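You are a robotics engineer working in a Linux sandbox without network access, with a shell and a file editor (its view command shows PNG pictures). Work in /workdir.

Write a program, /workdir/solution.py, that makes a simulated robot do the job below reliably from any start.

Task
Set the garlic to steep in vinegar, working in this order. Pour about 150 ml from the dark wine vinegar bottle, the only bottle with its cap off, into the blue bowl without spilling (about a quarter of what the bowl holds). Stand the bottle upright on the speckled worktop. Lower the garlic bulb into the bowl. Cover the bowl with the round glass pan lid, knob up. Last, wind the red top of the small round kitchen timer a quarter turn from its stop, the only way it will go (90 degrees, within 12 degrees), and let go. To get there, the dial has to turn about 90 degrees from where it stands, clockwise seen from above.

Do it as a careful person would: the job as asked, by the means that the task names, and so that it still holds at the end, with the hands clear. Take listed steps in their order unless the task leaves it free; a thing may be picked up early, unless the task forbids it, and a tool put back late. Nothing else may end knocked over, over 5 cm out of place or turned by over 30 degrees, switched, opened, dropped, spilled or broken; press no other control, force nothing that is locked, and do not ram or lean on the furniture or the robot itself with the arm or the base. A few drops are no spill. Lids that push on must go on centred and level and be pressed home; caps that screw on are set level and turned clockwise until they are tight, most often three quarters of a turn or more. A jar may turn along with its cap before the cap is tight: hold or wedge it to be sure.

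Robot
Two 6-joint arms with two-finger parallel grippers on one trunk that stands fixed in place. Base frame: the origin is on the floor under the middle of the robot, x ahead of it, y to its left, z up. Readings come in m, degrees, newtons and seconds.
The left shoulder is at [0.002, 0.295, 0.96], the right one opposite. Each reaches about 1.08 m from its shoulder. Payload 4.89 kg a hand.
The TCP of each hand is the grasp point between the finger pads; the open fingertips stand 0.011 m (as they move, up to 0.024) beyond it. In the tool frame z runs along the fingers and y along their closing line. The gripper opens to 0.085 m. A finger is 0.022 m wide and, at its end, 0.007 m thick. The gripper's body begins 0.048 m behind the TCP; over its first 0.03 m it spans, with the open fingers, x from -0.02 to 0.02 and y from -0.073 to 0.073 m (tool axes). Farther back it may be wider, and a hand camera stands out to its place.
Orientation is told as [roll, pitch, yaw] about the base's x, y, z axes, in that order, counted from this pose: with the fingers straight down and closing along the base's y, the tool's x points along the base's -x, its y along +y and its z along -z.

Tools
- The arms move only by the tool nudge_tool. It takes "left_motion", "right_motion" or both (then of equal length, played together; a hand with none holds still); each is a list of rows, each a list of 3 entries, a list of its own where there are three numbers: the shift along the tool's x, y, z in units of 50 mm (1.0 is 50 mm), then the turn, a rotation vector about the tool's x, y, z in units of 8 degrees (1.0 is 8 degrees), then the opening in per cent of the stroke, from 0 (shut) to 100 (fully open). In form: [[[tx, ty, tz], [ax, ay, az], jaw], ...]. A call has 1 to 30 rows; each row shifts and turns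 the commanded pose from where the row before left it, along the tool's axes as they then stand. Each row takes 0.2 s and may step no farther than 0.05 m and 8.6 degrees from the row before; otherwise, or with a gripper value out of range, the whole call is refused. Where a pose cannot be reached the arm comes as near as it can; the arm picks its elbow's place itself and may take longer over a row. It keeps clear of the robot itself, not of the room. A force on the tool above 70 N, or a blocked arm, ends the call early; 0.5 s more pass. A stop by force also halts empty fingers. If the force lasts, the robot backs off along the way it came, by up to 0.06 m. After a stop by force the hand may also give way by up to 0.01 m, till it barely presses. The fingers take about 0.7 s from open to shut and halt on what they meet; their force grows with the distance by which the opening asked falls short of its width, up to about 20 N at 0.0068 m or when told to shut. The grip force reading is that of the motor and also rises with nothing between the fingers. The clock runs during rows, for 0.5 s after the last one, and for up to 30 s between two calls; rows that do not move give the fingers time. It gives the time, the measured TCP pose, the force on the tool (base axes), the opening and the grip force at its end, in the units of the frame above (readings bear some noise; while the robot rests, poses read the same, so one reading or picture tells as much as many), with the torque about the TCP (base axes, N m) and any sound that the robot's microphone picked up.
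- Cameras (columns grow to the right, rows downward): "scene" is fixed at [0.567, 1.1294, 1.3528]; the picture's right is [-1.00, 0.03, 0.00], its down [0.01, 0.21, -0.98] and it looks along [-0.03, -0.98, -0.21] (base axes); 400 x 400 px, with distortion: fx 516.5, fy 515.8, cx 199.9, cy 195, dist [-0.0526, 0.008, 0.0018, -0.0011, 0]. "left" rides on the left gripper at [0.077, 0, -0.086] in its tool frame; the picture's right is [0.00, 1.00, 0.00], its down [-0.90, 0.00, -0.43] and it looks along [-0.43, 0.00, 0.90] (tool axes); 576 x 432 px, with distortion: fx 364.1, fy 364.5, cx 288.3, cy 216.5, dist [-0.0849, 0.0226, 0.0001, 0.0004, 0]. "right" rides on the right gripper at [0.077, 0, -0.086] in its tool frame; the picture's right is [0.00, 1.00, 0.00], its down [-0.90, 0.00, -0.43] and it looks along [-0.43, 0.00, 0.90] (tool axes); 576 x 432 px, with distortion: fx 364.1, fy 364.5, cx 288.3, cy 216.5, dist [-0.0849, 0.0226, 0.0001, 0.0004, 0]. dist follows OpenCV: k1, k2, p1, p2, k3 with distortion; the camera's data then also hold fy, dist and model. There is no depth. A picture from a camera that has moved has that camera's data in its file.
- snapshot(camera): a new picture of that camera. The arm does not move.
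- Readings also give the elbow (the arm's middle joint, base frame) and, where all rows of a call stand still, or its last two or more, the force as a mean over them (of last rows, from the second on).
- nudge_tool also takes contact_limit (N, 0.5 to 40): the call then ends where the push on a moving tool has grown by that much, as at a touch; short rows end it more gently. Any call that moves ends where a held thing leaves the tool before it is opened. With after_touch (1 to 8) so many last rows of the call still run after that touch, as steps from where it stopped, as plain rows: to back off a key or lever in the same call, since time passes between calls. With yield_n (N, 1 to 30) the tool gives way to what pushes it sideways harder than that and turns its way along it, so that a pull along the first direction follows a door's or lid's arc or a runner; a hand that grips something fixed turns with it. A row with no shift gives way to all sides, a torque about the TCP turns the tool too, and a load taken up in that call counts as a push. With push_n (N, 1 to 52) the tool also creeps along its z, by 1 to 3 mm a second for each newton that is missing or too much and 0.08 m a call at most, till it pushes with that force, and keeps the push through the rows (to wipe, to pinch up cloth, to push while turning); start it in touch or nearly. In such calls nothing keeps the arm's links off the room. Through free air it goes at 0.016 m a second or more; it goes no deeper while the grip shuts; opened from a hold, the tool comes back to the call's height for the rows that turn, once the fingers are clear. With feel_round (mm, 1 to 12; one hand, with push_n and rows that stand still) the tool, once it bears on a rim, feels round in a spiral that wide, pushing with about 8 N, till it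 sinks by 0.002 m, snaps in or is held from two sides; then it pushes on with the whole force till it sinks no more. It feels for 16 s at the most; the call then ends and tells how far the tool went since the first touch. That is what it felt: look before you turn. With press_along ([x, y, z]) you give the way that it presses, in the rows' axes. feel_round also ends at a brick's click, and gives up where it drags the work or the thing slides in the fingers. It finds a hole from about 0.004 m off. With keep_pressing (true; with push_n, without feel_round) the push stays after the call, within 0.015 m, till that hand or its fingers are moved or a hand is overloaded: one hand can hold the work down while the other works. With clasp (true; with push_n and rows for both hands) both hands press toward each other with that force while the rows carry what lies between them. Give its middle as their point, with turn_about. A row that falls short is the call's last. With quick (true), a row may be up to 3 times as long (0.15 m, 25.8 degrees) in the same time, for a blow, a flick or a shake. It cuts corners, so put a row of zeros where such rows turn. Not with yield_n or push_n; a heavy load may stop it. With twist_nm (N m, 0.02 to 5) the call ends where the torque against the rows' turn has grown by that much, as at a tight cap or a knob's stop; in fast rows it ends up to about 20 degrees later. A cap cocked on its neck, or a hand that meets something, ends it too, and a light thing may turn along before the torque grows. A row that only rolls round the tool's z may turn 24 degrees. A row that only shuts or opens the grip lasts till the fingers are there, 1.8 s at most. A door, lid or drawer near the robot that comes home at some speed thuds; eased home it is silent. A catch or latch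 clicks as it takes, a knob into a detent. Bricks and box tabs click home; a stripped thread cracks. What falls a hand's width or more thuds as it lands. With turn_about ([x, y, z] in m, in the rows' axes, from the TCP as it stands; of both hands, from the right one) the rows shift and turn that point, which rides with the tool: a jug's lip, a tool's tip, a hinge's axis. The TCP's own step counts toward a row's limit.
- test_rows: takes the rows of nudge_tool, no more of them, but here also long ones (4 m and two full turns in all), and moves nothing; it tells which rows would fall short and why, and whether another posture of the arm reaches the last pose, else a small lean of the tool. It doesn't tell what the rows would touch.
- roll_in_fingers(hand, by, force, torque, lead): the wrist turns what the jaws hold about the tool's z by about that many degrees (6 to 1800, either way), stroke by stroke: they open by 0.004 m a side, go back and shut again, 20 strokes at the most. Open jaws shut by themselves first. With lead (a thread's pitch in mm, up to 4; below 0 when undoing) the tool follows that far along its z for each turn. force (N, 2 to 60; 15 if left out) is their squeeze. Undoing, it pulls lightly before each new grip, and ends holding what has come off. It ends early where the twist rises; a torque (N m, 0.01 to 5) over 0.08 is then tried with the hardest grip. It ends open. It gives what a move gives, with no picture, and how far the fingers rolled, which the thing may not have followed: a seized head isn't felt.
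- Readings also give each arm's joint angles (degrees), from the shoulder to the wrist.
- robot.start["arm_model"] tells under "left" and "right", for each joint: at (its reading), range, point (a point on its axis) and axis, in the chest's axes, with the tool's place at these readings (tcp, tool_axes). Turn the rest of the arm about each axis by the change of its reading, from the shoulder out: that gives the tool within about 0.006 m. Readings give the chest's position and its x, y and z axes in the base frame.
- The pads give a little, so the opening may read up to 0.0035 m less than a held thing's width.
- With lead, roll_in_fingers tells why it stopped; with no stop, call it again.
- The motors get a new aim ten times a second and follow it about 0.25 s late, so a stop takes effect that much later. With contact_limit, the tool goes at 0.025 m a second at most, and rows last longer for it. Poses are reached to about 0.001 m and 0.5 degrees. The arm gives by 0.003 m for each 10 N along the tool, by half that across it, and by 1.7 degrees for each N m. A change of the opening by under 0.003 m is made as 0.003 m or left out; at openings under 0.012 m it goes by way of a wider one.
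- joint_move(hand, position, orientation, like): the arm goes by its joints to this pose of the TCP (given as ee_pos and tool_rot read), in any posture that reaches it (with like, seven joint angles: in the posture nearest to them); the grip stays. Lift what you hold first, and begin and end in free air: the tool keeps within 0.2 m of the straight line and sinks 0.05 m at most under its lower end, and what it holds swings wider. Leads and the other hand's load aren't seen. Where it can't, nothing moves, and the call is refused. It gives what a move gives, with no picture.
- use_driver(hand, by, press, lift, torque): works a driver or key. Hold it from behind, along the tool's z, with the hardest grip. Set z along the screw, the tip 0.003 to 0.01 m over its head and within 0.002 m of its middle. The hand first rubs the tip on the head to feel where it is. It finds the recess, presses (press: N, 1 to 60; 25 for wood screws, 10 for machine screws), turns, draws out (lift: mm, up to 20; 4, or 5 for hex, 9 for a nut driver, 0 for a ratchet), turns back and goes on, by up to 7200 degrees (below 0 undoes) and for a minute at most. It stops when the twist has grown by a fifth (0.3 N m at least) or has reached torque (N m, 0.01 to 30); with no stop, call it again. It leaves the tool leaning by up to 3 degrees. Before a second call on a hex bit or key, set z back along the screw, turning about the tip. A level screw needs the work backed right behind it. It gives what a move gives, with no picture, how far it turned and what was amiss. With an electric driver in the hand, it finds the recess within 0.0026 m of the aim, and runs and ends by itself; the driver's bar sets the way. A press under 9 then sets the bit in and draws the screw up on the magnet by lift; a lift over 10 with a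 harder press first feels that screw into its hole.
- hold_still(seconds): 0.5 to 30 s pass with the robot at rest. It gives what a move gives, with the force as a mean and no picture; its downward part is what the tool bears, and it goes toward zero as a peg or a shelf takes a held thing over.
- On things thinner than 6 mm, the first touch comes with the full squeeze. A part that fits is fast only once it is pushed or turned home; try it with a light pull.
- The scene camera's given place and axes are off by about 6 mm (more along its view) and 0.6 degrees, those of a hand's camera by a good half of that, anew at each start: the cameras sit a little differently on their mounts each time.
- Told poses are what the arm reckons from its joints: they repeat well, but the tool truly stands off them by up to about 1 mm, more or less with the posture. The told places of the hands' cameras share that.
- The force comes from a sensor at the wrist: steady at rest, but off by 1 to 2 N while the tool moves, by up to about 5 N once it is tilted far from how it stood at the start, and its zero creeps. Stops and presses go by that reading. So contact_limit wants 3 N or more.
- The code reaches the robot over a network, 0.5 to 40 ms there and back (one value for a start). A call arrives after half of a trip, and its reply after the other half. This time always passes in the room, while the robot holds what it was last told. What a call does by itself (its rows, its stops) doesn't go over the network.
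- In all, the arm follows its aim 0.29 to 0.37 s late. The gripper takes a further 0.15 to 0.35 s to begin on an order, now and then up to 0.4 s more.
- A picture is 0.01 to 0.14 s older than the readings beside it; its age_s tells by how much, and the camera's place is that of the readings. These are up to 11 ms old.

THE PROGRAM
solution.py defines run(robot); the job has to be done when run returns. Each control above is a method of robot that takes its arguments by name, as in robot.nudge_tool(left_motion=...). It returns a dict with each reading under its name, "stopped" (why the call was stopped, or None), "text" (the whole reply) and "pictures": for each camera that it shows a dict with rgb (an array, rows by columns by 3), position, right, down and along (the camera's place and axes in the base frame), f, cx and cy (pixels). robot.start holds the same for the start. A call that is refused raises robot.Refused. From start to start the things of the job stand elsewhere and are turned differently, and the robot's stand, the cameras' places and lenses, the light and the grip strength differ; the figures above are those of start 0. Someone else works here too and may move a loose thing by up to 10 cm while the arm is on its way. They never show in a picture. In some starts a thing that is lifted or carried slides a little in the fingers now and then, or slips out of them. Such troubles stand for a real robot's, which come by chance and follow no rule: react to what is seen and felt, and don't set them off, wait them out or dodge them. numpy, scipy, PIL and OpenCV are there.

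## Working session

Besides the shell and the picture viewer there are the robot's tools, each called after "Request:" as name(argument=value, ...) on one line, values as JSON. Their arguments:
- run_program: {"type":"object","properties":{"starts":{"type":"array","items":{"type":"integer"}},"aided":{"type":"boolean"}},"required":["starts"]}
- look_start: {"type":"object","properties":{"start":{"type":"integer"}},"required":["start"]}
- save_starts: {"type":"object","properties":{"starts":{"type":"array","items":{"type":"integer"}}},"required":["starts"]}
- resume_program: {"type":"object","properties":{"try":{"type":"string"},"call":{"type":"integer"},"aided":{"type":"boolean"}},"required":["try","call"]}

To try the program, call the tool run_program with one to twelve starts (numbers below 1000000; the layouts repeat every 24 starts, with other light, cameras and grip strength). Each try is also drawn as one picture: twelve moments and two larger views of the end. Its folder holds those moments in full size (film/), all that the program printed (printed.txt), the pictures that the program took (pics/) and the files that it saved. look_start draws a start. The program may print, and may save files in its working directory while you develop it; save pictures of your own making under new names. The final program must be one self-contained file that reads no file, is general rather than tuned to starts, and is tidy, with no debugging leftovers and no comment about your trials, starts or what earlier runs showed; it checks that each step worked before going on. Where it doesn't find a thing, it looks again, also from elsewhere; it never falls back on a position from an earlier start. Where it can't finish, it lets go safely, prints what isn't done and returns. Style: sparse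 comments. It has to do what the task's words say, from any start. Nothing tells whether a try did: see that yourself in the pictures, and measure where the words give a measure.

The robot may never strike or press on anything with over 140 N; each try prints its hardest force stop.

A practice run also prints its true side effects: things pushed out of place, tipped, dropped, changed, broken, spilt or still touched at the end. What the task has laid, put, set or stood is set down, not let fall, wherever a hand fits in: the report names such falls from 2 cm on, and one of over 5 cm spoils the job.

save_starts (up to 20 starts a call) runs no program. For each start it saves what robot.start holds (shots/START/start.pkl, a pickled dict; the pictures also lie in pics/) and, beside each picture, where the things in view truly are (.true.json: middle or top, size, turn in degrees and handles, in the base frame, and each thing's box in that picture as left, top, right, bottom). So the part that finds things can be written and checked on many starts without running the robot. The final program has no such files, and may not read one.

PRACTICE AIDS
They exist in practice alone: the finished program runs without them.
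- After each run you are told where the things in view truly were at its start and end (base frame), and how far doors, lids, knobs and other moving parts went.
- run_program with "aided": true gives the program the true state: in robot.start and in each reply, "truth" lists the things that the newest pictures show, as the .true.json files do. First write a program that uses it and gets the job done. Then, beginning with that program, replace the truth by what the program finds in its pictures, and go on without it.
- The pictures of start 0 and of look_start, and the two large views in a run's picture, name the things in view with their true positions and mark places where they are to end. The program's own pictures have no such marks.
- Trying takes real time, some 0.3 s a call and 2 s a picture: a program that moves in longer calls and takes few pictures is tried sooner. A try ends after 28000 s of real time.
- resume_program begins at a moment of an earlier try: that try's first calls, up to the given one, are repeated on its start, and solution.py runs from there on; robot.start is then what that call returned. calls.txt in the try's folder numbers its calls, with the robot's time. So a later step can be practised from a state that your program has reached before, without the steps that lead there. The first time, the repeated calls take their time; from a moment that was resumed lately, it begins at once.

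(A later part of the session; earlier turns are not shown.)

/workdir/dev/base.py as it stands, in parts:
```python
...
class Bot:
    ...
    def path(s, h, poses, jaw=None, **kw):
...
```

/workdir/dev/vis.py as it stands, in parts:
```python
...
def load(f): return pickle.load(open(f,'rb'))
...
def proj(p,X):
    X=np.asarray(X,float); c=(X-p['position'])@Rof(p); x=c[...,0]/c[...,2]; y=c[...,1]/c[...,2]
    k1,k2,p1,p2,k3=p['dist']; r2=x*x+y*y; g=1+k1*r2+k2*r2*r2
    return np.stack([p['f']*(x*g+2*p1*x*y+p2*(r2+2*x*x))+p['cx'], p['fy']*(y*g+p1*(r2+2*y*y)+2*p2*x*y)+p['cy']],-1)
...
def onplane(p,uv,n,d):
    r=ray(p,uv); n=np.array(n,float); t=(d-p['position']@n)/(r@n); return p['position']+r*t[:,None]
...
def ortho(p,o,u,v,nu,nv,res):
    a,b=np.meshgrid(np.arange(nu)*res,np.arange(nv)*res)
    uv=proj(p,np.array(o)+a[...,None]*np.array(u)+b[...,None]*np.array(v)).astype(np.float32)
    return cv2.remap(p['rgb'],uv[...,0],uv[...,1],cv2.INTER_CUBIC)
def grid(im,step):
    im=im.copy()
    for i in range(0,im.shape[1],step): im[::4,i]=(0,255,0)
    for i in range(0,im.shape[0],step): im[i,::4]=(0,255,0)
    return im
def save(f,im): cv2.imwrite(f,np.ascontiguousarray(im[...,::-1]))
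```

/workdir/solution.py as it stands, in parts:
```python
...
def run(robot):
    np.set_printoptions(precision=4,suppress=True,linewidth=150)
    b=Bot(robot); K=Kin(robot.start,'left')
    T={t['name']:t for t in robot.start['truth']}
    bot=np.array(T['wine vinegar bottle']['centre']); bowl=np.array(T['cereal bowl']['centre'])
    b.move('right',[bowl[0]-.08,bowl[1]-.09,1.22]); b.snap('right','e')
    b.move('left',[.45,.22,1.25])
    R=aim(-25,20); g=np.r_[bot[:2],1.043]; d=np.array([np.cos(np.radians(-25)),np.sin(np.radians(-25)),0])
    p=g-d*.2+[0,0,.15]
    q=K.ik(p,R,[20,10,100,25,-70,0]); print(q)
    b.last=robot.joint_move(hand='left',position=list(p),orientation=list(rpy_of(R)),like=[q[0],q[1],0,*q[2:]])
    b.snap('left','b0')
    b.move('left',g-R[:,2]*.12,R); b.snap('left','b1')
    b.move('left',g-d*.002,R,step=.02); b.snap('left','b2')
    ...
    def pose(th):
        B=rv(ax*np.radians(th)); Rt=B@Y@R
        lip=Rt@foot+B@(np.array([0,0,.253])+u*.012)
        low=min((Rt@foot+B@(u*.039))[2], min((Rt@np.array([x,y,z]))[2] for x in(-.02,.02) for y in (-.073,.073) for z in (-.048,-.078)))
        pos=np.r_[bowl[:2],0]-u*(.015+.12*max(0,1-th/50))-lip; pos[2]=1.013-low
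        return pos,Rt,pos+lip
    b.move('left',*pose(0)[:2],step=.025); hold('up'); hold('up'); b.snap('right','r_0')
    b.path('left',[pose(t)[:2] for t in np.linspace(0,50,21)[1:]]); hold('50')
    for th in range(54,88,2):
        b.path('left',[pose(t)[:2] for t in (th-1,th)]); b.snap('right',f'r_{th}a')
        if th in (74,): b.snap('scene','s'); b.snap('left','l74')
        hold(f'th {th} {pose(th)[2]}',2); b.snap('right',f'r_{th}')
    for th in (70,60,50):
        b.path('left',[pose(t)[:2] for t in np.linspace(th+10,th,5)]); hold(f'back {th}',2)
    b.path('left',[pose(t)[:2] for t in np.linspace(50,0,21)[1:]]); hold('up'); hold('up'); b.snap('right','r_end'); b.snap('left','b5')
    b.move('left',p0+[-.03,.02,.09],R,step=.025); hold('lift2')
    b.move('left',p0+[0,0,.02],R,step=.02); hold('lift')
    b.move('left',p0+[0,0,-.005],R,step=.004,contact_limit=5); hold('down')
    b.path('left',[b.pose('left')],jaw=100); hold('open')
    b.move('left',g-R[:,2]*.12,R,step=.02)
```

Request:
run_program(starts=[2], aided=true)

```text
start 2: the program crashed; ended at 59 s after 53 calls; force stops 0; side effects: wine vinegar tipped; wine vinegar is still touched; picture: runs/004_start2/film.png
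truly, at the start (base frame, m): wine vinegar bottle middle [0.804, 0.11, 1.071], turned -159.0 degrees; cereal bowl middle [0.541, -0.128, 0.979], turned 13.0 degrees; corner worktop top [0.68, -0.24, 0.945], turned -90.0 degrees; garlic bulb middle [0.704, 0.075, 0.973], turned 65.0 degrees; saucepan lid middle [0.564, 0.069, 0.974], turned 91.0 degrees; dial middle [0.481, -0.457, 0.993], turned to 0.0 degrees (shut 0.0, open 355.0); mixer lid middle [0.72, -0.37, 1.26], turned -90.0 degrees; mixer jug middle [0.667, -0.37, 1.129], turned -90.0 degrees; mixer dial middle [0.529, -0.43, 0.989], turned to 0.0 degrees (shut 0.0, open 90.0); jug mixer middle [0.694, -0.37, 1.101], turned -90.0 degrees; kitchen timer middle [0.481, -0.457, 0.962], turned -172.0 degrees; bicarbonate lid middle [0.728, -0.05, 1.061], turned -162.0 degrees; soy sauce bottle cap middle [0.835, -0.185, 1.112], turned -161.0 degrees; wine vinegar bottle cap middle [0.72, -0.18, 0.954], turned -90.0 degrees; jug mixer plug middle [0.47, -0.628, 1.1], turned 180.0 degrees; olive oil bottle cap middle [0.846, -0.095, 1.218], turned -98.0 degrees
truly, at the end (base frame, m): wine vinegar bottle middle [0.541, 0.0, 1.115], turned -150.0 degrees; cereal bowl middle [0.541, -0.128, 0.979], turned 13.0 degrees; corner worktop top [0.68, -0.24, 0.945], turned -90.0 degrees; garlic bulb middle [0.704, 0.075, 0.973], turned 65.0 degrees; saucepan lid middle [0.564, 0.069, 0.974], turned 91.0 degrees; dial middle [0.481, -0.457, 0.993], turned to 0.0 degrees (shut 0.0, open 355.0); bicarbonate lid middle [0.728, -0.05, 1.061], turned -162.0 degrees; bicarbonate tub middle [0.728, -0.05, 1.004], turned -162.0 degrees; mixer jug middle [0.667, -0.37, 1.129], turned -90.0 degrees; mixer lid middle [0.72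, -0.37, 1.26], turned -90.0 degrees; walnut oil bottle middle [0.822, 0.01, 1.075], turned -134.0 degrees; walnut oil bottle cap middle [0.822, 0.01, 1.195], turned -134.0 degrees; wine vinegar bottle cap middle [0.72, -0.18, 0.954], turned -90.0 degrees; mixer dial middle [0.529, -0.43, 0.989], turned to 0.0 degrees (shut 0.0, open 90.0); back large ring knob middle [0.39, 0.195, 0.872], turned to 0.0 degrees (shut 0.0, open 150.0); olive oil bottle middle [0.846, -0.095, 1.087], turned -98.0 degrees
truly, parts that move: dial turns from 0 (shut) to 355 (open) degrees: 0 at the start, 0 to 0 on the way, 0 at the end; mixer dial turns from 0 (shut) to 90 (open) degrees: 0 at the start, 0 to 0 on the way, 0 at the end; back large ring knob turns from 0 (shut) to 150 (open) degrees: 0 at the start, 0 to 0 on the way, 0 at the end
4.3, -6.2] F [0.3, 0.2, -12.8] t 17.3 []
lift 18.9 [-0.3, -0.1, -12.6] [0.01, -0.21, 0.0] 0.0771 29.7 [0.8023, 0.1102, 1.0629] None []
move left [0.772 0.131 1.133] err mm [ 0.2  1.  -0.2] [-0.3  0.4 -0.1] q [6.4, 23.7, 0.0, 72.0, -15.5, -72.3, -6.3] F [-0.4, 0.6, -11.7] t 20.5 []
lift2 22.0 [-0.6, 0.5, -11.8] [0.02, -0.12, -0.06] 0.0771 29.4 [0.7724, 0.1318, 1.1328] None []
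move left [0.539 0.019 1.111] err mm [ 0.2 -1.2 -0. ] [ 0.  -0.4  0. ] q [41.6, 15.8, 0.0, 87.0, -12.7, -128.8, 16.6] F [0.7, 1.1, -10.7] t 25.3 []
up 26.8 [0.6, 1.0, -10.8] [-0.01, 0.03, -0.18] 0.0771 30.1 [0.5393, 0.018, 1.1107] None []
up 28.4 [0.6, 1.2, -10.8] [-0.01, 0.03, -0.21] 0.0771 29.2 [0.5393, 0.018, 1.1107] None []
50 34.6 [-0.9, 0.8, -10.5] [-0.11, 0.01, -0.18] 0.0771 29.8 [0.5389, 0.0135, 1.1065] None []
th 54 [ 0.541  -0.113   1.1836] 38.2 [-0.2, 0.5, -10.2] [-0.12, 0.07, -0.12] 0.0771 29.4 [0.5391, 0.0195, 1.1018] None []
th 56 [ 0.541  -0.113   1.1769] 41.8 [-0.5, 0.2, -9.9] [-0.14, 0.08, -0.11] 0.0771 29.5 [0.5395, 0.0226, 1.1005] None []
th 58 [ 0.541 -0.113  1.17 ] 45.4 [-0.2, -0.2, -11.0] [-0.06, -0.06, -0.03] 0.0771 29.8 [0.5389, 0.0235, 1.0998] None []
th 60 [ 0.541  -0.113   1.1629] 48.9 [-0.3, -0.1, -10.9] [-0.08, -0.03, -0.03] 0.0771 29.6 [0.5389, 0.0235, 1.0998] None []
th 62 [ 0.541  -0.113   1.1556] 52.3 [-0.1, 0.2, -11.0] [-0.07, -0.04, -0.08] 0.0771 29.9 [0.5389, 0.0235, 1.0998] None []
th 64 [ 0.541  -0.113   1.1482] 55.7 [-0.2, 0.2, -10.8] [-0.1, -0.02, -0.09] 0.0771 29.7 [0.5389, 0.0235, 1.0998] None []
th 66 [ 0.541  -0.113   1.1406] 59.2 [-0.2, 0.1, -10.8] [-0.09, -0.02, -0.08] 0.0771 30.3 [0.5389, 0.0235, 1.0998] None []
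Traceback (most recent call last):
  File "solution.py", line 96, in run
    b.path('left',[pose(t)[:2] for t in (th-1,th)]); b.snap('right',f'r_{th}a')
    ~~~~~~^^^^^^^^^^^^^^^^^^^^^^^^^^^^^^^^^^^^^^^^^
  File "solution.py", line 48, in path
    s.last = s.r.nudge_tool(**{h+'_motion': rows[i:i+30]}, **kw)
             ~~~~~~~~~~~~~~^^^^^^^^^^^^^^^^^^^^^^^^^^^^^^^^^^^^^
Refused: row 1 steps farther than a row can; nothing moved
```

```bash
cd /workdir; head -16 runs/004_start2/printed.txt; tail -12 runs/004_start2/calls.txt; cat > dev/mont.py <<'E'
import sys,pickle
from PIL import Image, ImageDraw
d=sys.argv[1]; N=sys.argv[2:]
c=min(3,len(N)); W=Image.new('RGB',(576*c,432*((len(N)+c-1)//c)))
for i,n in enumerate(N):
    im=Image.open(f'{d}/{n}').convert('RGB') if n.endswith('png') else Image.fromarray(pickle.load(open(f'{d}/{n}.pkl','rb'))['rgb'])
    ImageDraw.Draw(im).text((4,4),n,fill=(0,255,0)); W.paste(im,((i%c)*576,(i//c)*432))
W.save('/workdir/dev/m.png')
E
python3 dev/mont.py runs/004_start2 b0 b1 b2 b3 r_0 r_66
```

```text
move right [ 0.461 -0.218  1.22 ] err mm [-0.2  0.1 -0.3] [-0.1 -0.1 -0. ] q [9.5, -7.5, 0.0, 85.7, 78.3, 90.1, 9.5] F [0.0, -0.9, 0.3] t 1.1 []
move left [0.45 0.22 1.25] err mm [-0.6  0.2 -0.2] [-0.2  0.1 -0.1] q [9.2, -8.0, 0.0, 81.6, 73.5, 89.8, 9.2] F [-0.1, -0.1, -0.2] t 3.0 []
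[ -0.7581   0.0996  92.328  -19.5809 -65.8917  -9.3685]
move left [0.702 0.158 1.084] err mm [-0.  -0.3 -0.2] [-0.2  0.1  0. ] q [4.2, 14.6, 0.0, 91.9, -4.8, -70.5, -7.2] F [-1.0, 0.8, 0.8] t 8.6 []
move left [0.802 0.111 1.043] err mm [-0.1 -0.4 -0.1] [ 0.  -0.2  0.1] q [8.3, 30.9, 0.0, 74.7, -4.9, -74.5, -5.9] F [0.2, 1.2, 0.1] t 10.9 []
pre 12.4 [0.0, 1.2, 0.4] [0.05, 0.06, -0.18] 0.0853 0.1 [0.802, 0.1105, 1.043] None []
grip 16.0 [-0.4, 0.9, -1.1] [-0.12, -0.13, -0.17] 0.0771 29.6 [0.8021, 0.1107, 1.0429] None []
move left [0.802 0.111 1.063] err mm [ 0.3 -0.5  0.1] [ 0.2 -0.1 -0.1] q [8.3, 30.3, 0.0, 72.6, -7.9, -74.3, -6.2] F [0.3, 0.2, -12.8] t 17.3 []
lift 18.9 [-0.3, -0.1, -12.6] [0.01, -0.21, 0.0] 0.0771 29.7 [0.8023, 0.1102, 1.0629] None []
move left [0.772 0.131 1.133] err mm [ 0.2  1.  -0.2] [-0.3  0.4 -0.1] q [6.4, 23.7, 0.0, 72.0, -15.5, -72.3, -6.3] F [-0.4, 0.6, -11.7] t 20.5 []
lift2 22.0 [-0.6, 0.5, -11.8] [0.02, -0.12, -0.06] 0.0771 29.4 [0.7724, 0.1318, 1.1328] None []
move left [0.539 0.019 1.111] err mm [ 0.2 -1.2 -0. ] [ 0.  -0.4  0. ] q [41.6, 15.8, 0.0, 87.0, -12.7, -128.8, 16.6] F [0.7, 1.1, -10.7] t 25.3 []
up 26.8 [0.6, 1.0, -10.8] [-0.01, 0.03, -0.18] 0.0771 30.1 [0.5393, 0.018, 1.1107] None []
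up 28.4 [0.6, 1.2, -10.8] [-0.01, 0.03, -0.21] 0.0771 29.2 [0.5393, 0.018, 1.1107] None []
50 34.6 [-0.9, 0.8, -10.5] [-0.11, 0.01, -0.18] 0.0771 29.8 [0.5389, 0.0135, 1.1065] None []
th 54 [ 0.541  -0.113   1.1836] 38.2 [-0.2, 0.5, -10.2] [-0.12, 0.07, -0.12] 0.0771 29.4 [0.5391, 0.0195, 1.1018] None []
41 49.8 s nudge_tool
42 49.8 s snapshot
43 52.3 s hold_still
44 52.3 s snapshot
45 53.2 s nudge_tool
46 53.2 s snapshot
47 55.7 s hold_still
48 55.8 s snapshot
49 56.6 s nudge_tool
50 56.6 s snapshot
51 59.2 s hold_still
52 59.2 s snapshot
```

View /workdir/dev/m.png

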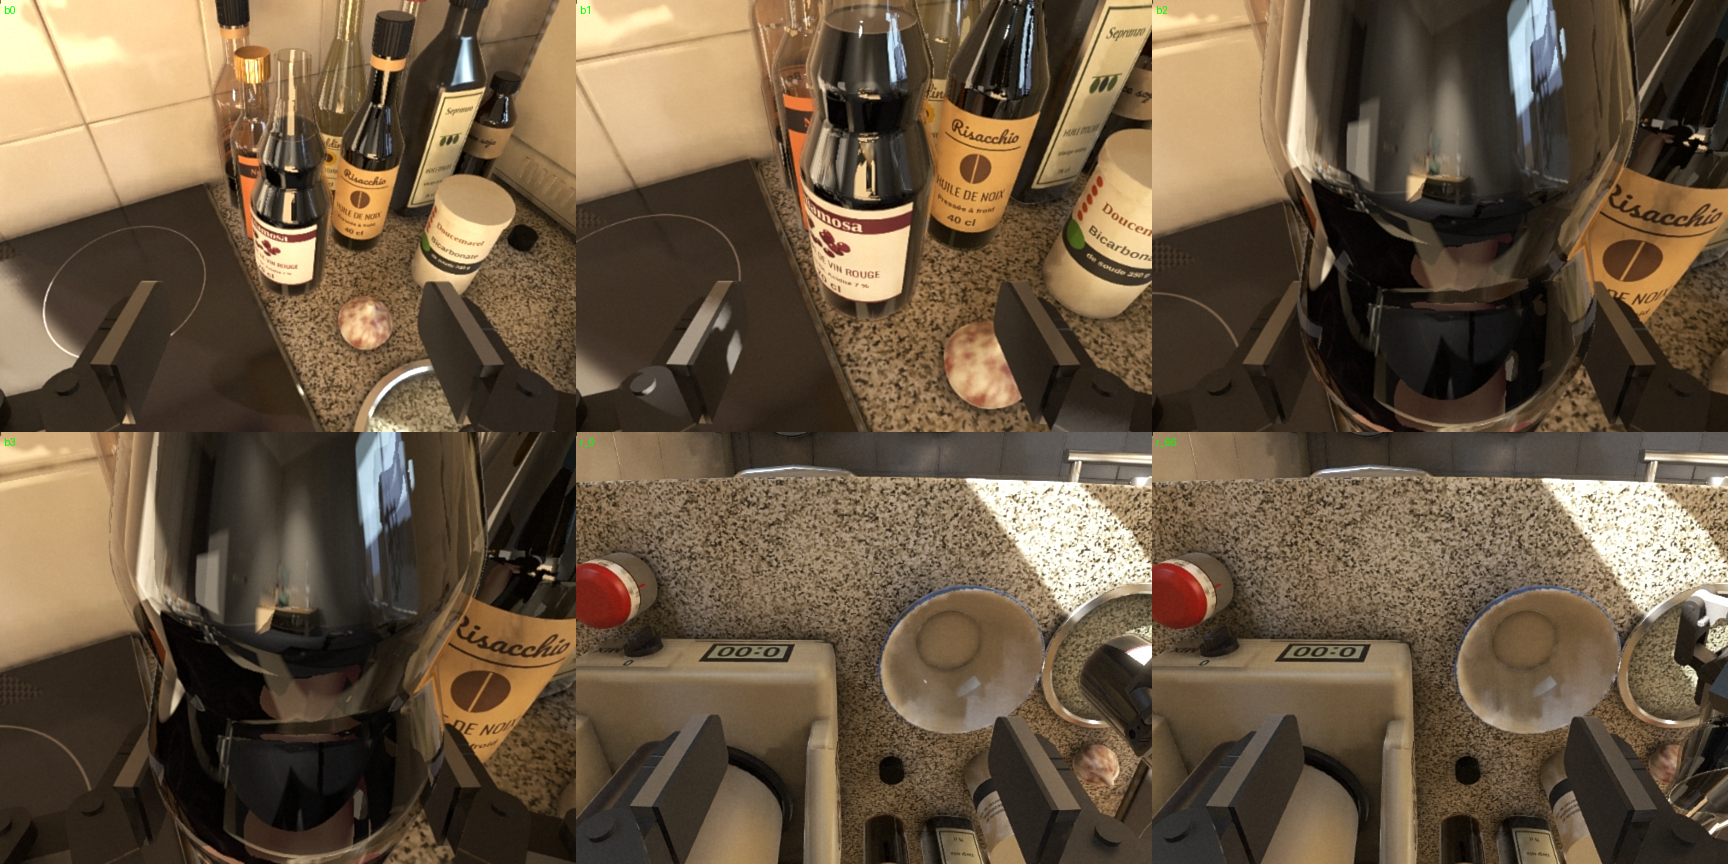

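```bash
cd /workdir; python3 - <<'E'
import pickle
for n in ['r_54','r_56','r_58a','r_66']:
    s=pickle.load(open(f'runs/004_start2/{n}.pkl','rb'))['state']; print(s['left_joint angles'], s['left_tool_rot'])
print(pickle.load(open(f'runs/004_start2/r_62a.pkl','rb'))['state']['text'])
E
```

```text
[47.1, 24.7, 0.0, 80.8, -8.9, -151.4, -33.8] [-76.2, 33.6, 114.2]
[47.0, 24.5, 0.0, 81.6, -7.6, -151.7, -36.3] [-77.1, 31.9, 113.7]
[47.0, 24.6, 0.0, 81.6, -7.7, -152.0, -37.6] [-77.3, 30.4, 113.6]
[47.0, 24.6, 0.0, 81.6, -7.7, -152.0, -37.6] [-77.3, 30.4, 113.6]
time: 49.8
left_ee_pos: [0.5389, 0.0235, 1.0998]
left_tool_rot: [-77.3, 30.4, 113.6]
left_contact_force: [0.0, 0.1, -10.8]
left_moment: [-0.08, -0.02, -0.06]
left_opening: 0.0771
left_finger_force: 29.4
left_joint angles: [47.0, 24.6, 0.0, 81.6, -7.7, -152.0, -37.6]
left_elbow: [0.1751, 0.286, 1.3461]
left hand out of reach, approached as far as the arm can: row 1 (row 1: the arm would meet the robot's body; short by 0.007 m and 4.0 degrees)
right_ee_pos: [0.4607, -0.2183, 1.2196]
right_tool_rot: [0.0, 0.0, 0.0]
right_contact_force: [0.4, -1.0, -0.3]
right_moment: [0.15, 0.05, 0.03]
right_opening: 0.0853
right_finger_force: 0.1
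right_joint angles: [9.4, -7.5, 0.0, 85.7, 78.2, 90.0, 9.3]
right_elbow: [0.004, -0.422, 1.3811]
left joints allow a turn about the tool's z of: [0.0, -120.0]
chest position: [0.0001, -0.0, 0.96]
chest axes: [[1.0, 0.0, -0.0002], [0.0, 1.0, 0.0], [0.0002, 0.0, 1.0]]
```

```bash
cd /workdir; sed -i 's/hd=0; Y/hd=-25; Y/; s/range(54,88,2)/range(60,88,2)/; s/np.linspace(0,50,21)\[1:\]\]); hold(.50.)/np.linspace(0,58,25)[1:]]); hold("58")/; s/np.linspace(th+10,th,5)/np.linspace(th+10,th,6)/; s/for th in (70,60,50)/for th in (76,66,56)/; s/np.linspace(50,0,21)/np.linspace(56,0,25)/; s/bowl\[0\]-.08,bowl\[1\]-.09,1.22/bowl[0]-.08,bowl[1]-.07,1.24/' solution.py
```

```text
(no output)
```

Request:
run_program(starts=[2], aided=true)

```text
start 2: the program ran to its end; ended at 124 s after 102 calls; force stops 0; side effects: none; picture: runs/005_start2/film.png
truly, at the start (base frame, m): wine vinegar bottle middle [0.804, 0.11, 1.071], turned -159.0 degrees; cereal bowl middle [0.541, -0.128, 0.979], turned 13.0 degrees; corner worktop top [0.68, -0.24, 0.945], turned -90.0 degrees; garlic bulb middle [0.704, 0.075, 0.973], turned 65.0 degrees; saucepan lid middle [0.564, 0.069, 0.974], turned 91.0 degrees; dial middle [0.481, -0.457, 0.993], turned to 0.0 degrees (shut 0.0, open 355.0); mixer lid middle [0.72, -0.37, 1.26], turned -90.0 degrees; mixer jug middle [0.667, -0.37, 1.129], turned -90.0 degrees; mixer dial middle [0.529, -0.43, 0.989], turned to 0.0 degrees (shut 0.0, open 90.0); jug mixer middle [0.694, -0.37, 1.101], turned -90.0 degrees; kitchen timer middle [0.481, -0.457, 0.962], turned -172.0 degrees; bicarbonate lid middle [0.728, -0.05, 1.061], turned -162.0 degrees; soy sauce bottle cap middle [0.835, -0.185, 1.112], turned -161.0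 degrees; wine vinegar bottle cap middle [0.72, -0.18, 0.954], turned -90.0 degrees; jug mixer plug middle [0.47, -0.628, 1.1], turned 180.0 degrees; olive oil bottle cap middle [0.846, -0.095, 1.218], turned -98.0 degrees
truly, at the end (base frame, m): wine vinegar bottle middle [0.804, 0.11, 1.071], turned -159.0 degrees; cereal bowl middle [0.541, -0.128, 0.979], turned 13.0 degrees; corner worktop top [0.68, -0.24, 0.945], turned -90.0 degrees; garlic bulb middle [0.704, 0.075, 0.973], turned 65.0 degrees; saucepan lid middle [0.564, 0.069, 0.974], turned 91.0 degrees; dial middle [0.481, -0.457, 0.993], turned to 0.0 degrees (shut 0.0, open 355.0); cider vinegar bottle middle [0.876, 0.115, 1.059], turned -99.0 degrees; walnut oil bottle middle [0.822, 0.01, 1.075], turned -134.0 degrees; cider vinegar bottle cap middle [0.876, 0.115, 1.166], turned -99.0 degrees; bicarbonate lid middle [0.728, -0.05, 1.061], turned -162.0 degrees; walnut oil bottle cap middle [0.822, 0.01, 1.195], turned -134.0 degrees; bicarbonate tub middle [0.728, -0.05, 1.004], turned -162.0 degrees; balsamic vinegar bottle middle [0.944, 0.108, 1.078], turned 112.0 degrees; sunflower oil bottle middle [0.904, 0.0, 1.084], turned -138.0 degrees; balsamic vinegar bottle cap middle [0.944, 0.108, 1.199], turned 112.0 degrees; sunflower oil bottle cap middle [0.904, 0.0, 1.215], turned -138.0 degrees
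truly, parts that move: dial turns from 0 (shut) to 355 (open) degrees: 0 at the start, 0 to 0 on the way, 0 at the end; mixer dial turns from 0 (shut) to 90 (open) degrees: 0 at the start, 0 to 0 on the way, 0 at the end; back large ring knob turns from 0 (shut) to 150 (open) degrees: 0 at the start, 0 to 0 on the way, 0 at the end; back small ring knob turns from 0 (shut) to 150 (open) degrees: 0 at the start, 0 to 0 on the way, 0 at the end
.01, -0.05] 0.0771 29.9 [0.6078, 0.0238, 1.0829] None []
th 74 [ 0.5473 -0.1144  1.1155] 64.2 [-0.3, 0.0, -11.0] [-0.03, 0.03, -0.04] 0.0771 29.6 [0.6088, 0.0255, 1.084] None []
th 76 [ 0.5473 -0.1144  1.1107] 67.8 [-0.1, 0.5, -11.1] [-0.03, -0.01, -0.12] 0.0771 29.3 [0.6087, 0.026, 1.0842] None []
th 78 [ 0.5473 -0.1144  1.1059] 71.4 [-0.3, 0.6, -11.2] [-0.04, -0.05, -0.12] 0.0771 30.2 [0.6096, 0.0268, 1.0851] None []
th 80 [ 0.5473 -0.1144  1.1009] 75.0 [-0.5, 0.6, -10.9] [-0.03, -0.07, -0.11] 0.0771 29.8 [0.6096, 0.0267, 1.0853] None []
th 82 [ 0.5473 -0.1144  1.0958] 78.7 [-0.4, 0.6, -10.4] [-0.05, -0.05, -0.11] 0.0771 29.7 [0.6098, 0.0281, 1.0859] None []
th 84 [ 0.5473 -0.1144  1.0906] 82.3 [0.0, 1.0, -9.5] [-0.03, -0.02, -0.17] 0.0771 29.9 [0.61, 0.0281, 1.0863] None []
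th 86 [ 0.5473 -0.1144  1.0853] 85.9 [-0.8, 0.7, -8.6] [-0.03, 0.04, -0.13] 0.0771 29.2 [0.61, 0.0281, 1.0855] None []
back 76 90.3 [0.0, 1.7, -8.8] [-0.08, 0.02, -0.27] 0.0771 29.7 [0.609, 0.0257, 1.0848] None []
back 66 94.7 [-0.4, 0.6, -9.8] [-0.11, -0.13, -0.1] 0.0771 29.1 [0.6062, 0.0199, 1.088] None []
back 56 99.1 [0.6, 1.1, -9.7] [-0.13, -0.08, -0.21] 0.0771 29.4 [0.601, 0.0091, 1.099] None []
up 106.1 [0.1, 0.8, -9.1] [0.02, -0.04, -0.12] 0.0771 29.5 [0.5994, 0.0059, 1.111] None []
up 107.6 [-0.2, 1.1, -9.2] [-0.01, -0.06, -0.15] 0.0771 29.8 [0.5994, 0.0059, 1.111] None []
move left [0.771 0.131 1.133] err mm [ 1.   0.1 -0.9] [-0.2 -0.2 -0.2] q [6.4, 23.5, 0.0, 72.6, -14.6, -72.4, -6.4] F [-0.8, 0.3, -9.4] t 110.5 []
lift2 112.0 [-0.8, -0.1, -9.5] [0.04, -0.15, 0.04] 0.0771 29.2 [0.772, 0.1311, 1.1321] None []
move left [0.801 0.111 1.063] err mm [-0.3  0.5  0.3] [ 0.2 -0.1  0.2] q [8.3, 30.0, 0.0, 73.0, -7.8, -74.6, -6.0] F [-0.2, 0.6, -8.3] t 113.7 []
lift 115.2 [-0.7, 0.8, -8.4] [0.04, 0.0, -0.08] 0.0771 29.7 [0.8006, 0.1113, 1.0629] None []
STOP stopped in row 8 (left hand): the force on the tool changed by as much as was asked; the commanded pose now lies on the row's line, as far along as the tool got
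move left [0.801 0.111 1.038] err mm [-0.9  0.2  5.3] [-0.   0.   0.1] q [8.3, 30.7, 0.0, 74.9, -5.2, -74.5, -5.8] F [-0.3, 1.3, -7.1] t 117.5 []
down 119.0 [-0.4, 0.3, -9.5] [0.02, -0.11, -0.04] 0.0771 29.5 [0.8005, 0.1112, 1.0434] None []
open 121.8 [0.1, 0.9, 0.0] [0.03, 0.01, -0.13] 0.0853 0.1 [0.801, 0.1111, 1.0435] None []
move left [0.702 0.158 1.084] err mm [-0.1  1.1 -0.5] [-0.2  0.1 -0.4] q [3.9, 14.6, 0.0, 92.0, -4.8, -69.8, -7.5] F [0.1, 0.9, -0.4] t 124.1 []
```

```bash
cd /workdir; grep -E "^(pre|lift|up|58|th)" runs/005_start2/printed.txt | cut -c1-110 | head -16; python3 dev/mont.py runs/005_start2 r_78 r_80a r_80 r_82 r_84a r_84 r_86 r_end s
```

```text
pre 12.6 [-0.9, 1.0, 0.3] [0.03, -0.01, -0.11] 0.0853 0.1 [0.8014, 0.1115, 1.043] None []
lift 19.0 [-0.2, 0.1, -11.8] [0.05, -0.08, -0.06] 0.0771 29.7 [0.8016, 0.1118, 1.0629] None []
lift2 22.2 [-0.3, 1.0, -11.7] [0.01, -0.1, -0.15] 0.0771 29.4 [0.7711, 0.1308, 1.1324] None []
up 26.6 [0.4, 1.3, -11.4] [0.02, -0.01, -0.2] 0.0771 30.2 [0.5994, 0.0069, 1.1107] None []
up 28.1 [0.5, 1.3, -11.1] [0.02, 0.02, -0.21] 0.0771 29.9 [0.5994, 0.0069, 1.1107] None []
58 35.1 [-0.7, 0.0, -11.5] [-0.03, -0.06, -0.03] 0.0771 29.5 [0.6023, 0.0112, 1.0974] None []
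th 60 [ 0.5473 -0.1144  1.1629] 38.7 [-0.2, 0.5, -11.1] [-0.02, 0.0, -0.09] 0.0771 30.1 [0.6036, 0.0142, 1.095
th 62 [ 0.5473 -0.1144  1.1556] 42.3 [-0.8, 0.3, -10.3] [-0.02, 0.1, -0.05] 0.0771 29.8 [0.6051, 0.0159, 1.092
th 64 [ 0.5473 -0.1144  1.1482] 46.0 [-0.9, 0.5, -10.9] [-0.03, 0.03, -0.11] 0.0771 29.7 [0.605, 0.0187, 1.091
th 66 [ 0.5473 -0.1144  1.1406] 49.6 [-0.6, 0.6, -11.4] [-0.04, -0.03, -0.1] 0.0771 30.1 [0.6058, 0.0193, 1.08
th 68 [ 0.5473 -0.1144  1.1328] 53.2 [0.4, 1.0, -10.9] [-0.04, 0.04, -0.18] 0.0771 29.7 [0.6067, 0.0213, 1.085
th 70 [ 0.5473 -0.1144  1.1249] 56.9 [-0.3, 0.1, -10.9] [-0.02, 0.04, -0.05] 0.0771 29.4 [0.6079, 0.0226, 1.08
th 72 [ 0.5473 -0.1144  1.1201] 60.5 [-0.4, 0.2, -11.2] [-0.03, -0.01, -0.05] 0.0771 29.9 [0.6078, 0.0238, 1.0
th 74 [ 0.5473 -0.1144  1.1155] 64.2 [-0.3, 0.0, -11.0] [-0.03, 0.03, -0.04] 0.0771 29.6 [0.6088, 0.0255, 1.08
th 76 [ 0.5473 -0.1144  1.1107] 67.8 [-0.1, 0.5, -11.1] [-0.03, -0.01, -0.12] 0.0771 29.3 [0.6087, 0.026, 1.08
th 78 [ 0.5473 -0.1144  1.1059] 71.4 [-0.3, 0.6, -11.2] [-0.04, -0.05, -0.12] 0.0771 30.2 [0.6096, 0.0268, 1.0
```

View /workdir/dev/m.png

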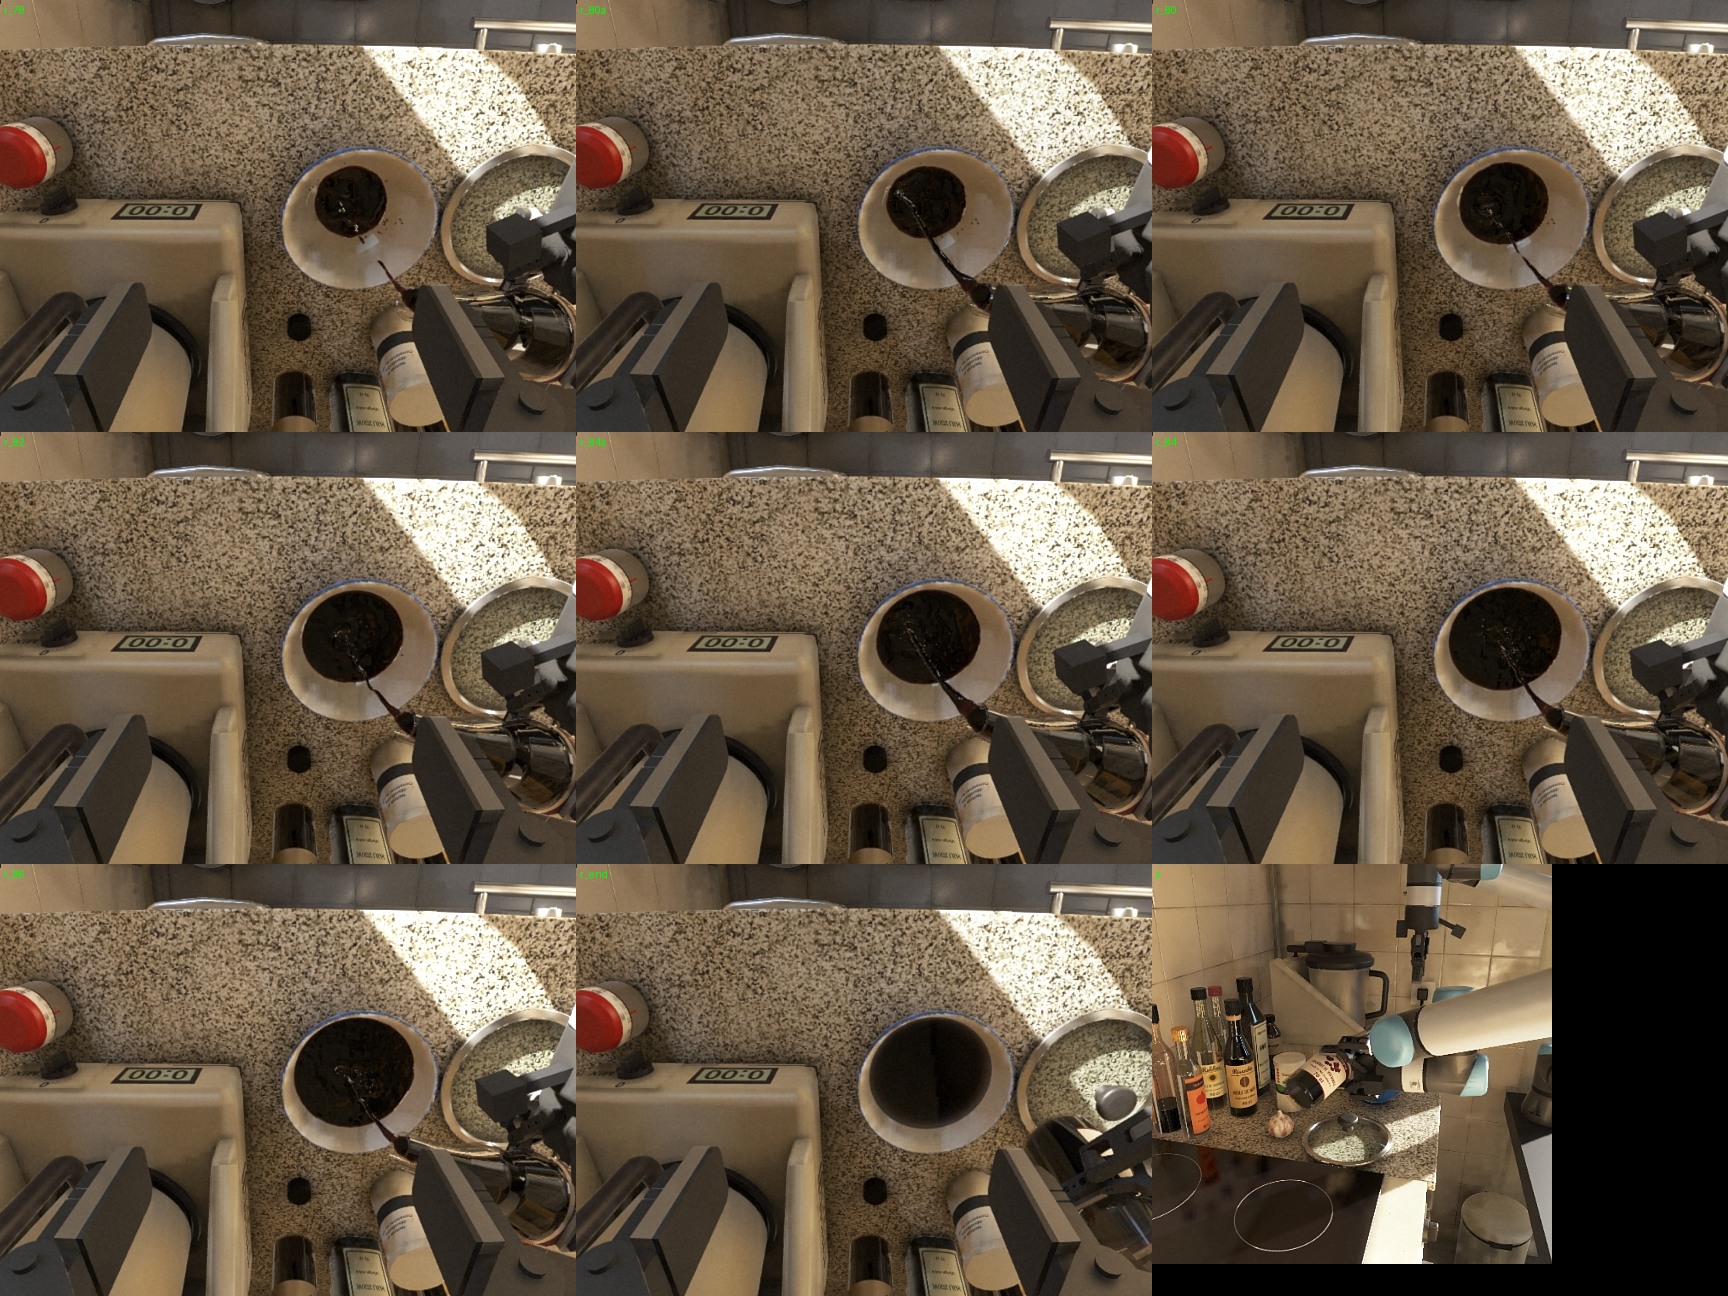

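```bash
cd /workdir
cat > dev/prof.py <<'E'
import sys; sys.path.insert(0,'/workdir/dev')
from vis import *
from scipy.optimize import least_squares
from scipy.ndimage import map_coordinates, gaussian_filter
np.set_printoptions(precision=4,suppress=True)
d='/workdir/runs/005_start2/'
p=load(d+'r_0.pkl'); c=np.array([.541,-.128])
im=ortho(p,[c[0]-.1,c[1]-.1,1.013],[0,1,0],[1,0,0],600,600,1/3000)
ims=[grid(im,75)]
for n in ['r_82','r_end']:
    ims.append(ortho(load(d+n+'.pkl'),[c[0]-.1,c[1]-.1,1.013],[0,1,0],[1,0,0],600,600,1/3000))
e=p['rgb'].astype(float).sum(2)
for n in ['r_74','r_76a','r_76','r_78a','r_78','r_80a','r_80','r_82a','r_82','r_84a','r_84','r_86a','r_86','r_end']:
    q=load(d+n+'.pkl'); g=q['rgb'].astype(float).sum(2)/e
    rim=proj(q,np.c_[c[0]+.072*np.cos(np.linspace(0,6.28,50)),c[1]+.072*np.sin(np.linspace(0,6.28,50)),np.full(50,1.013)])
    M=np.zeros(g.shape,np.uint8); cv2.fillPoly(M,[rim.astype(np.int32)],1)
    m=((g<.55)&(M>0)).astype(np.uint8); m=cv2.morphologyEx(m,cv2.MORPH_CLOSE,np.ones((3,3))); m=cv2.morphologyEx(m,cv2.MORPH_OPEN,cv2.getStructuringElement(cv2.MORPH_ELLIPSE,(11,11)))
    cs=cv2.findContours(m,cv2.RETR_EXTERNAL,cv2.CHAIN_APPROX_NONE)[0]
    if not cs: print(n,'none'); continue
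    uv=max(cs,key=len)[:,0].astype(float); uv+=.5*(uv-uv.mean(0))/np.linalg.norm(uv-uv.mean(0),axis=1)[:,None]
    X=onplane(q,uv,[0,0,1],1.013)[:,:2]
    s=least_squares(lambda a:np.linalg.norm(X-a[:2],axis=1)-a[2],[*X.mean(0),.03],loss='soft_l1',f_scale=.0005)
    print(n,q['state']['time'],s.x,np.std(s.fun))
print(p['position'])
save('/workdir/dev/m.png',np.hstack(ims))
E
python3 dev/prof.py
```

```text
r_74 none
r_76a none
r_76 67.8 [ 0.5176 -0.1409  0.0295] 0.0008539935857173694
r_78a 68.9 [ 0.5177 -0.142   0.0303] 0.0010125692772955234
r_78 71.4 [ 0.5183 -0.14    0.0345] 0.002103374774762472
r_80a 72.5 [ 0.5201 -0.14    0.0368] 0.0018950545925908917
r_80 75.0 [ 0.5217 -0.1386  0.0418] 0.00038966276067626377
r_82a 76.1 [ 0.5219 -0.1391  0.0433] 0.0005425554737027544
r_82 78.7 [ 0.5234 -0.1379  0.0472] 0.00039537162270326763
r_84a 79.8 [ 0.5242 -0.1381  0.0487] 0.0004632957192399883
r_84 82.3 [ 0.5263 -0.1371  0.053 ] 0.0003893954840023092
r_86a 83.4 [ 0.5267 -0.137   0.0539] 0.0004354165089785286
r_86 85.9 [ 0.5285 -0.136   0.0567] 0.0005494398051738773
r_end 107.6 [ 0.5293 -0.1356  0.0576] 0.0002858303889807501
[ 0.3849 -0.1976  1.3243]/workdir/dev/prof.py:14: RuntimeWarning: divide by zero encountered in divide
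  q=load(d+n+'.pkl'); g=q['rgb'].astype(float).sum(2)/e
```

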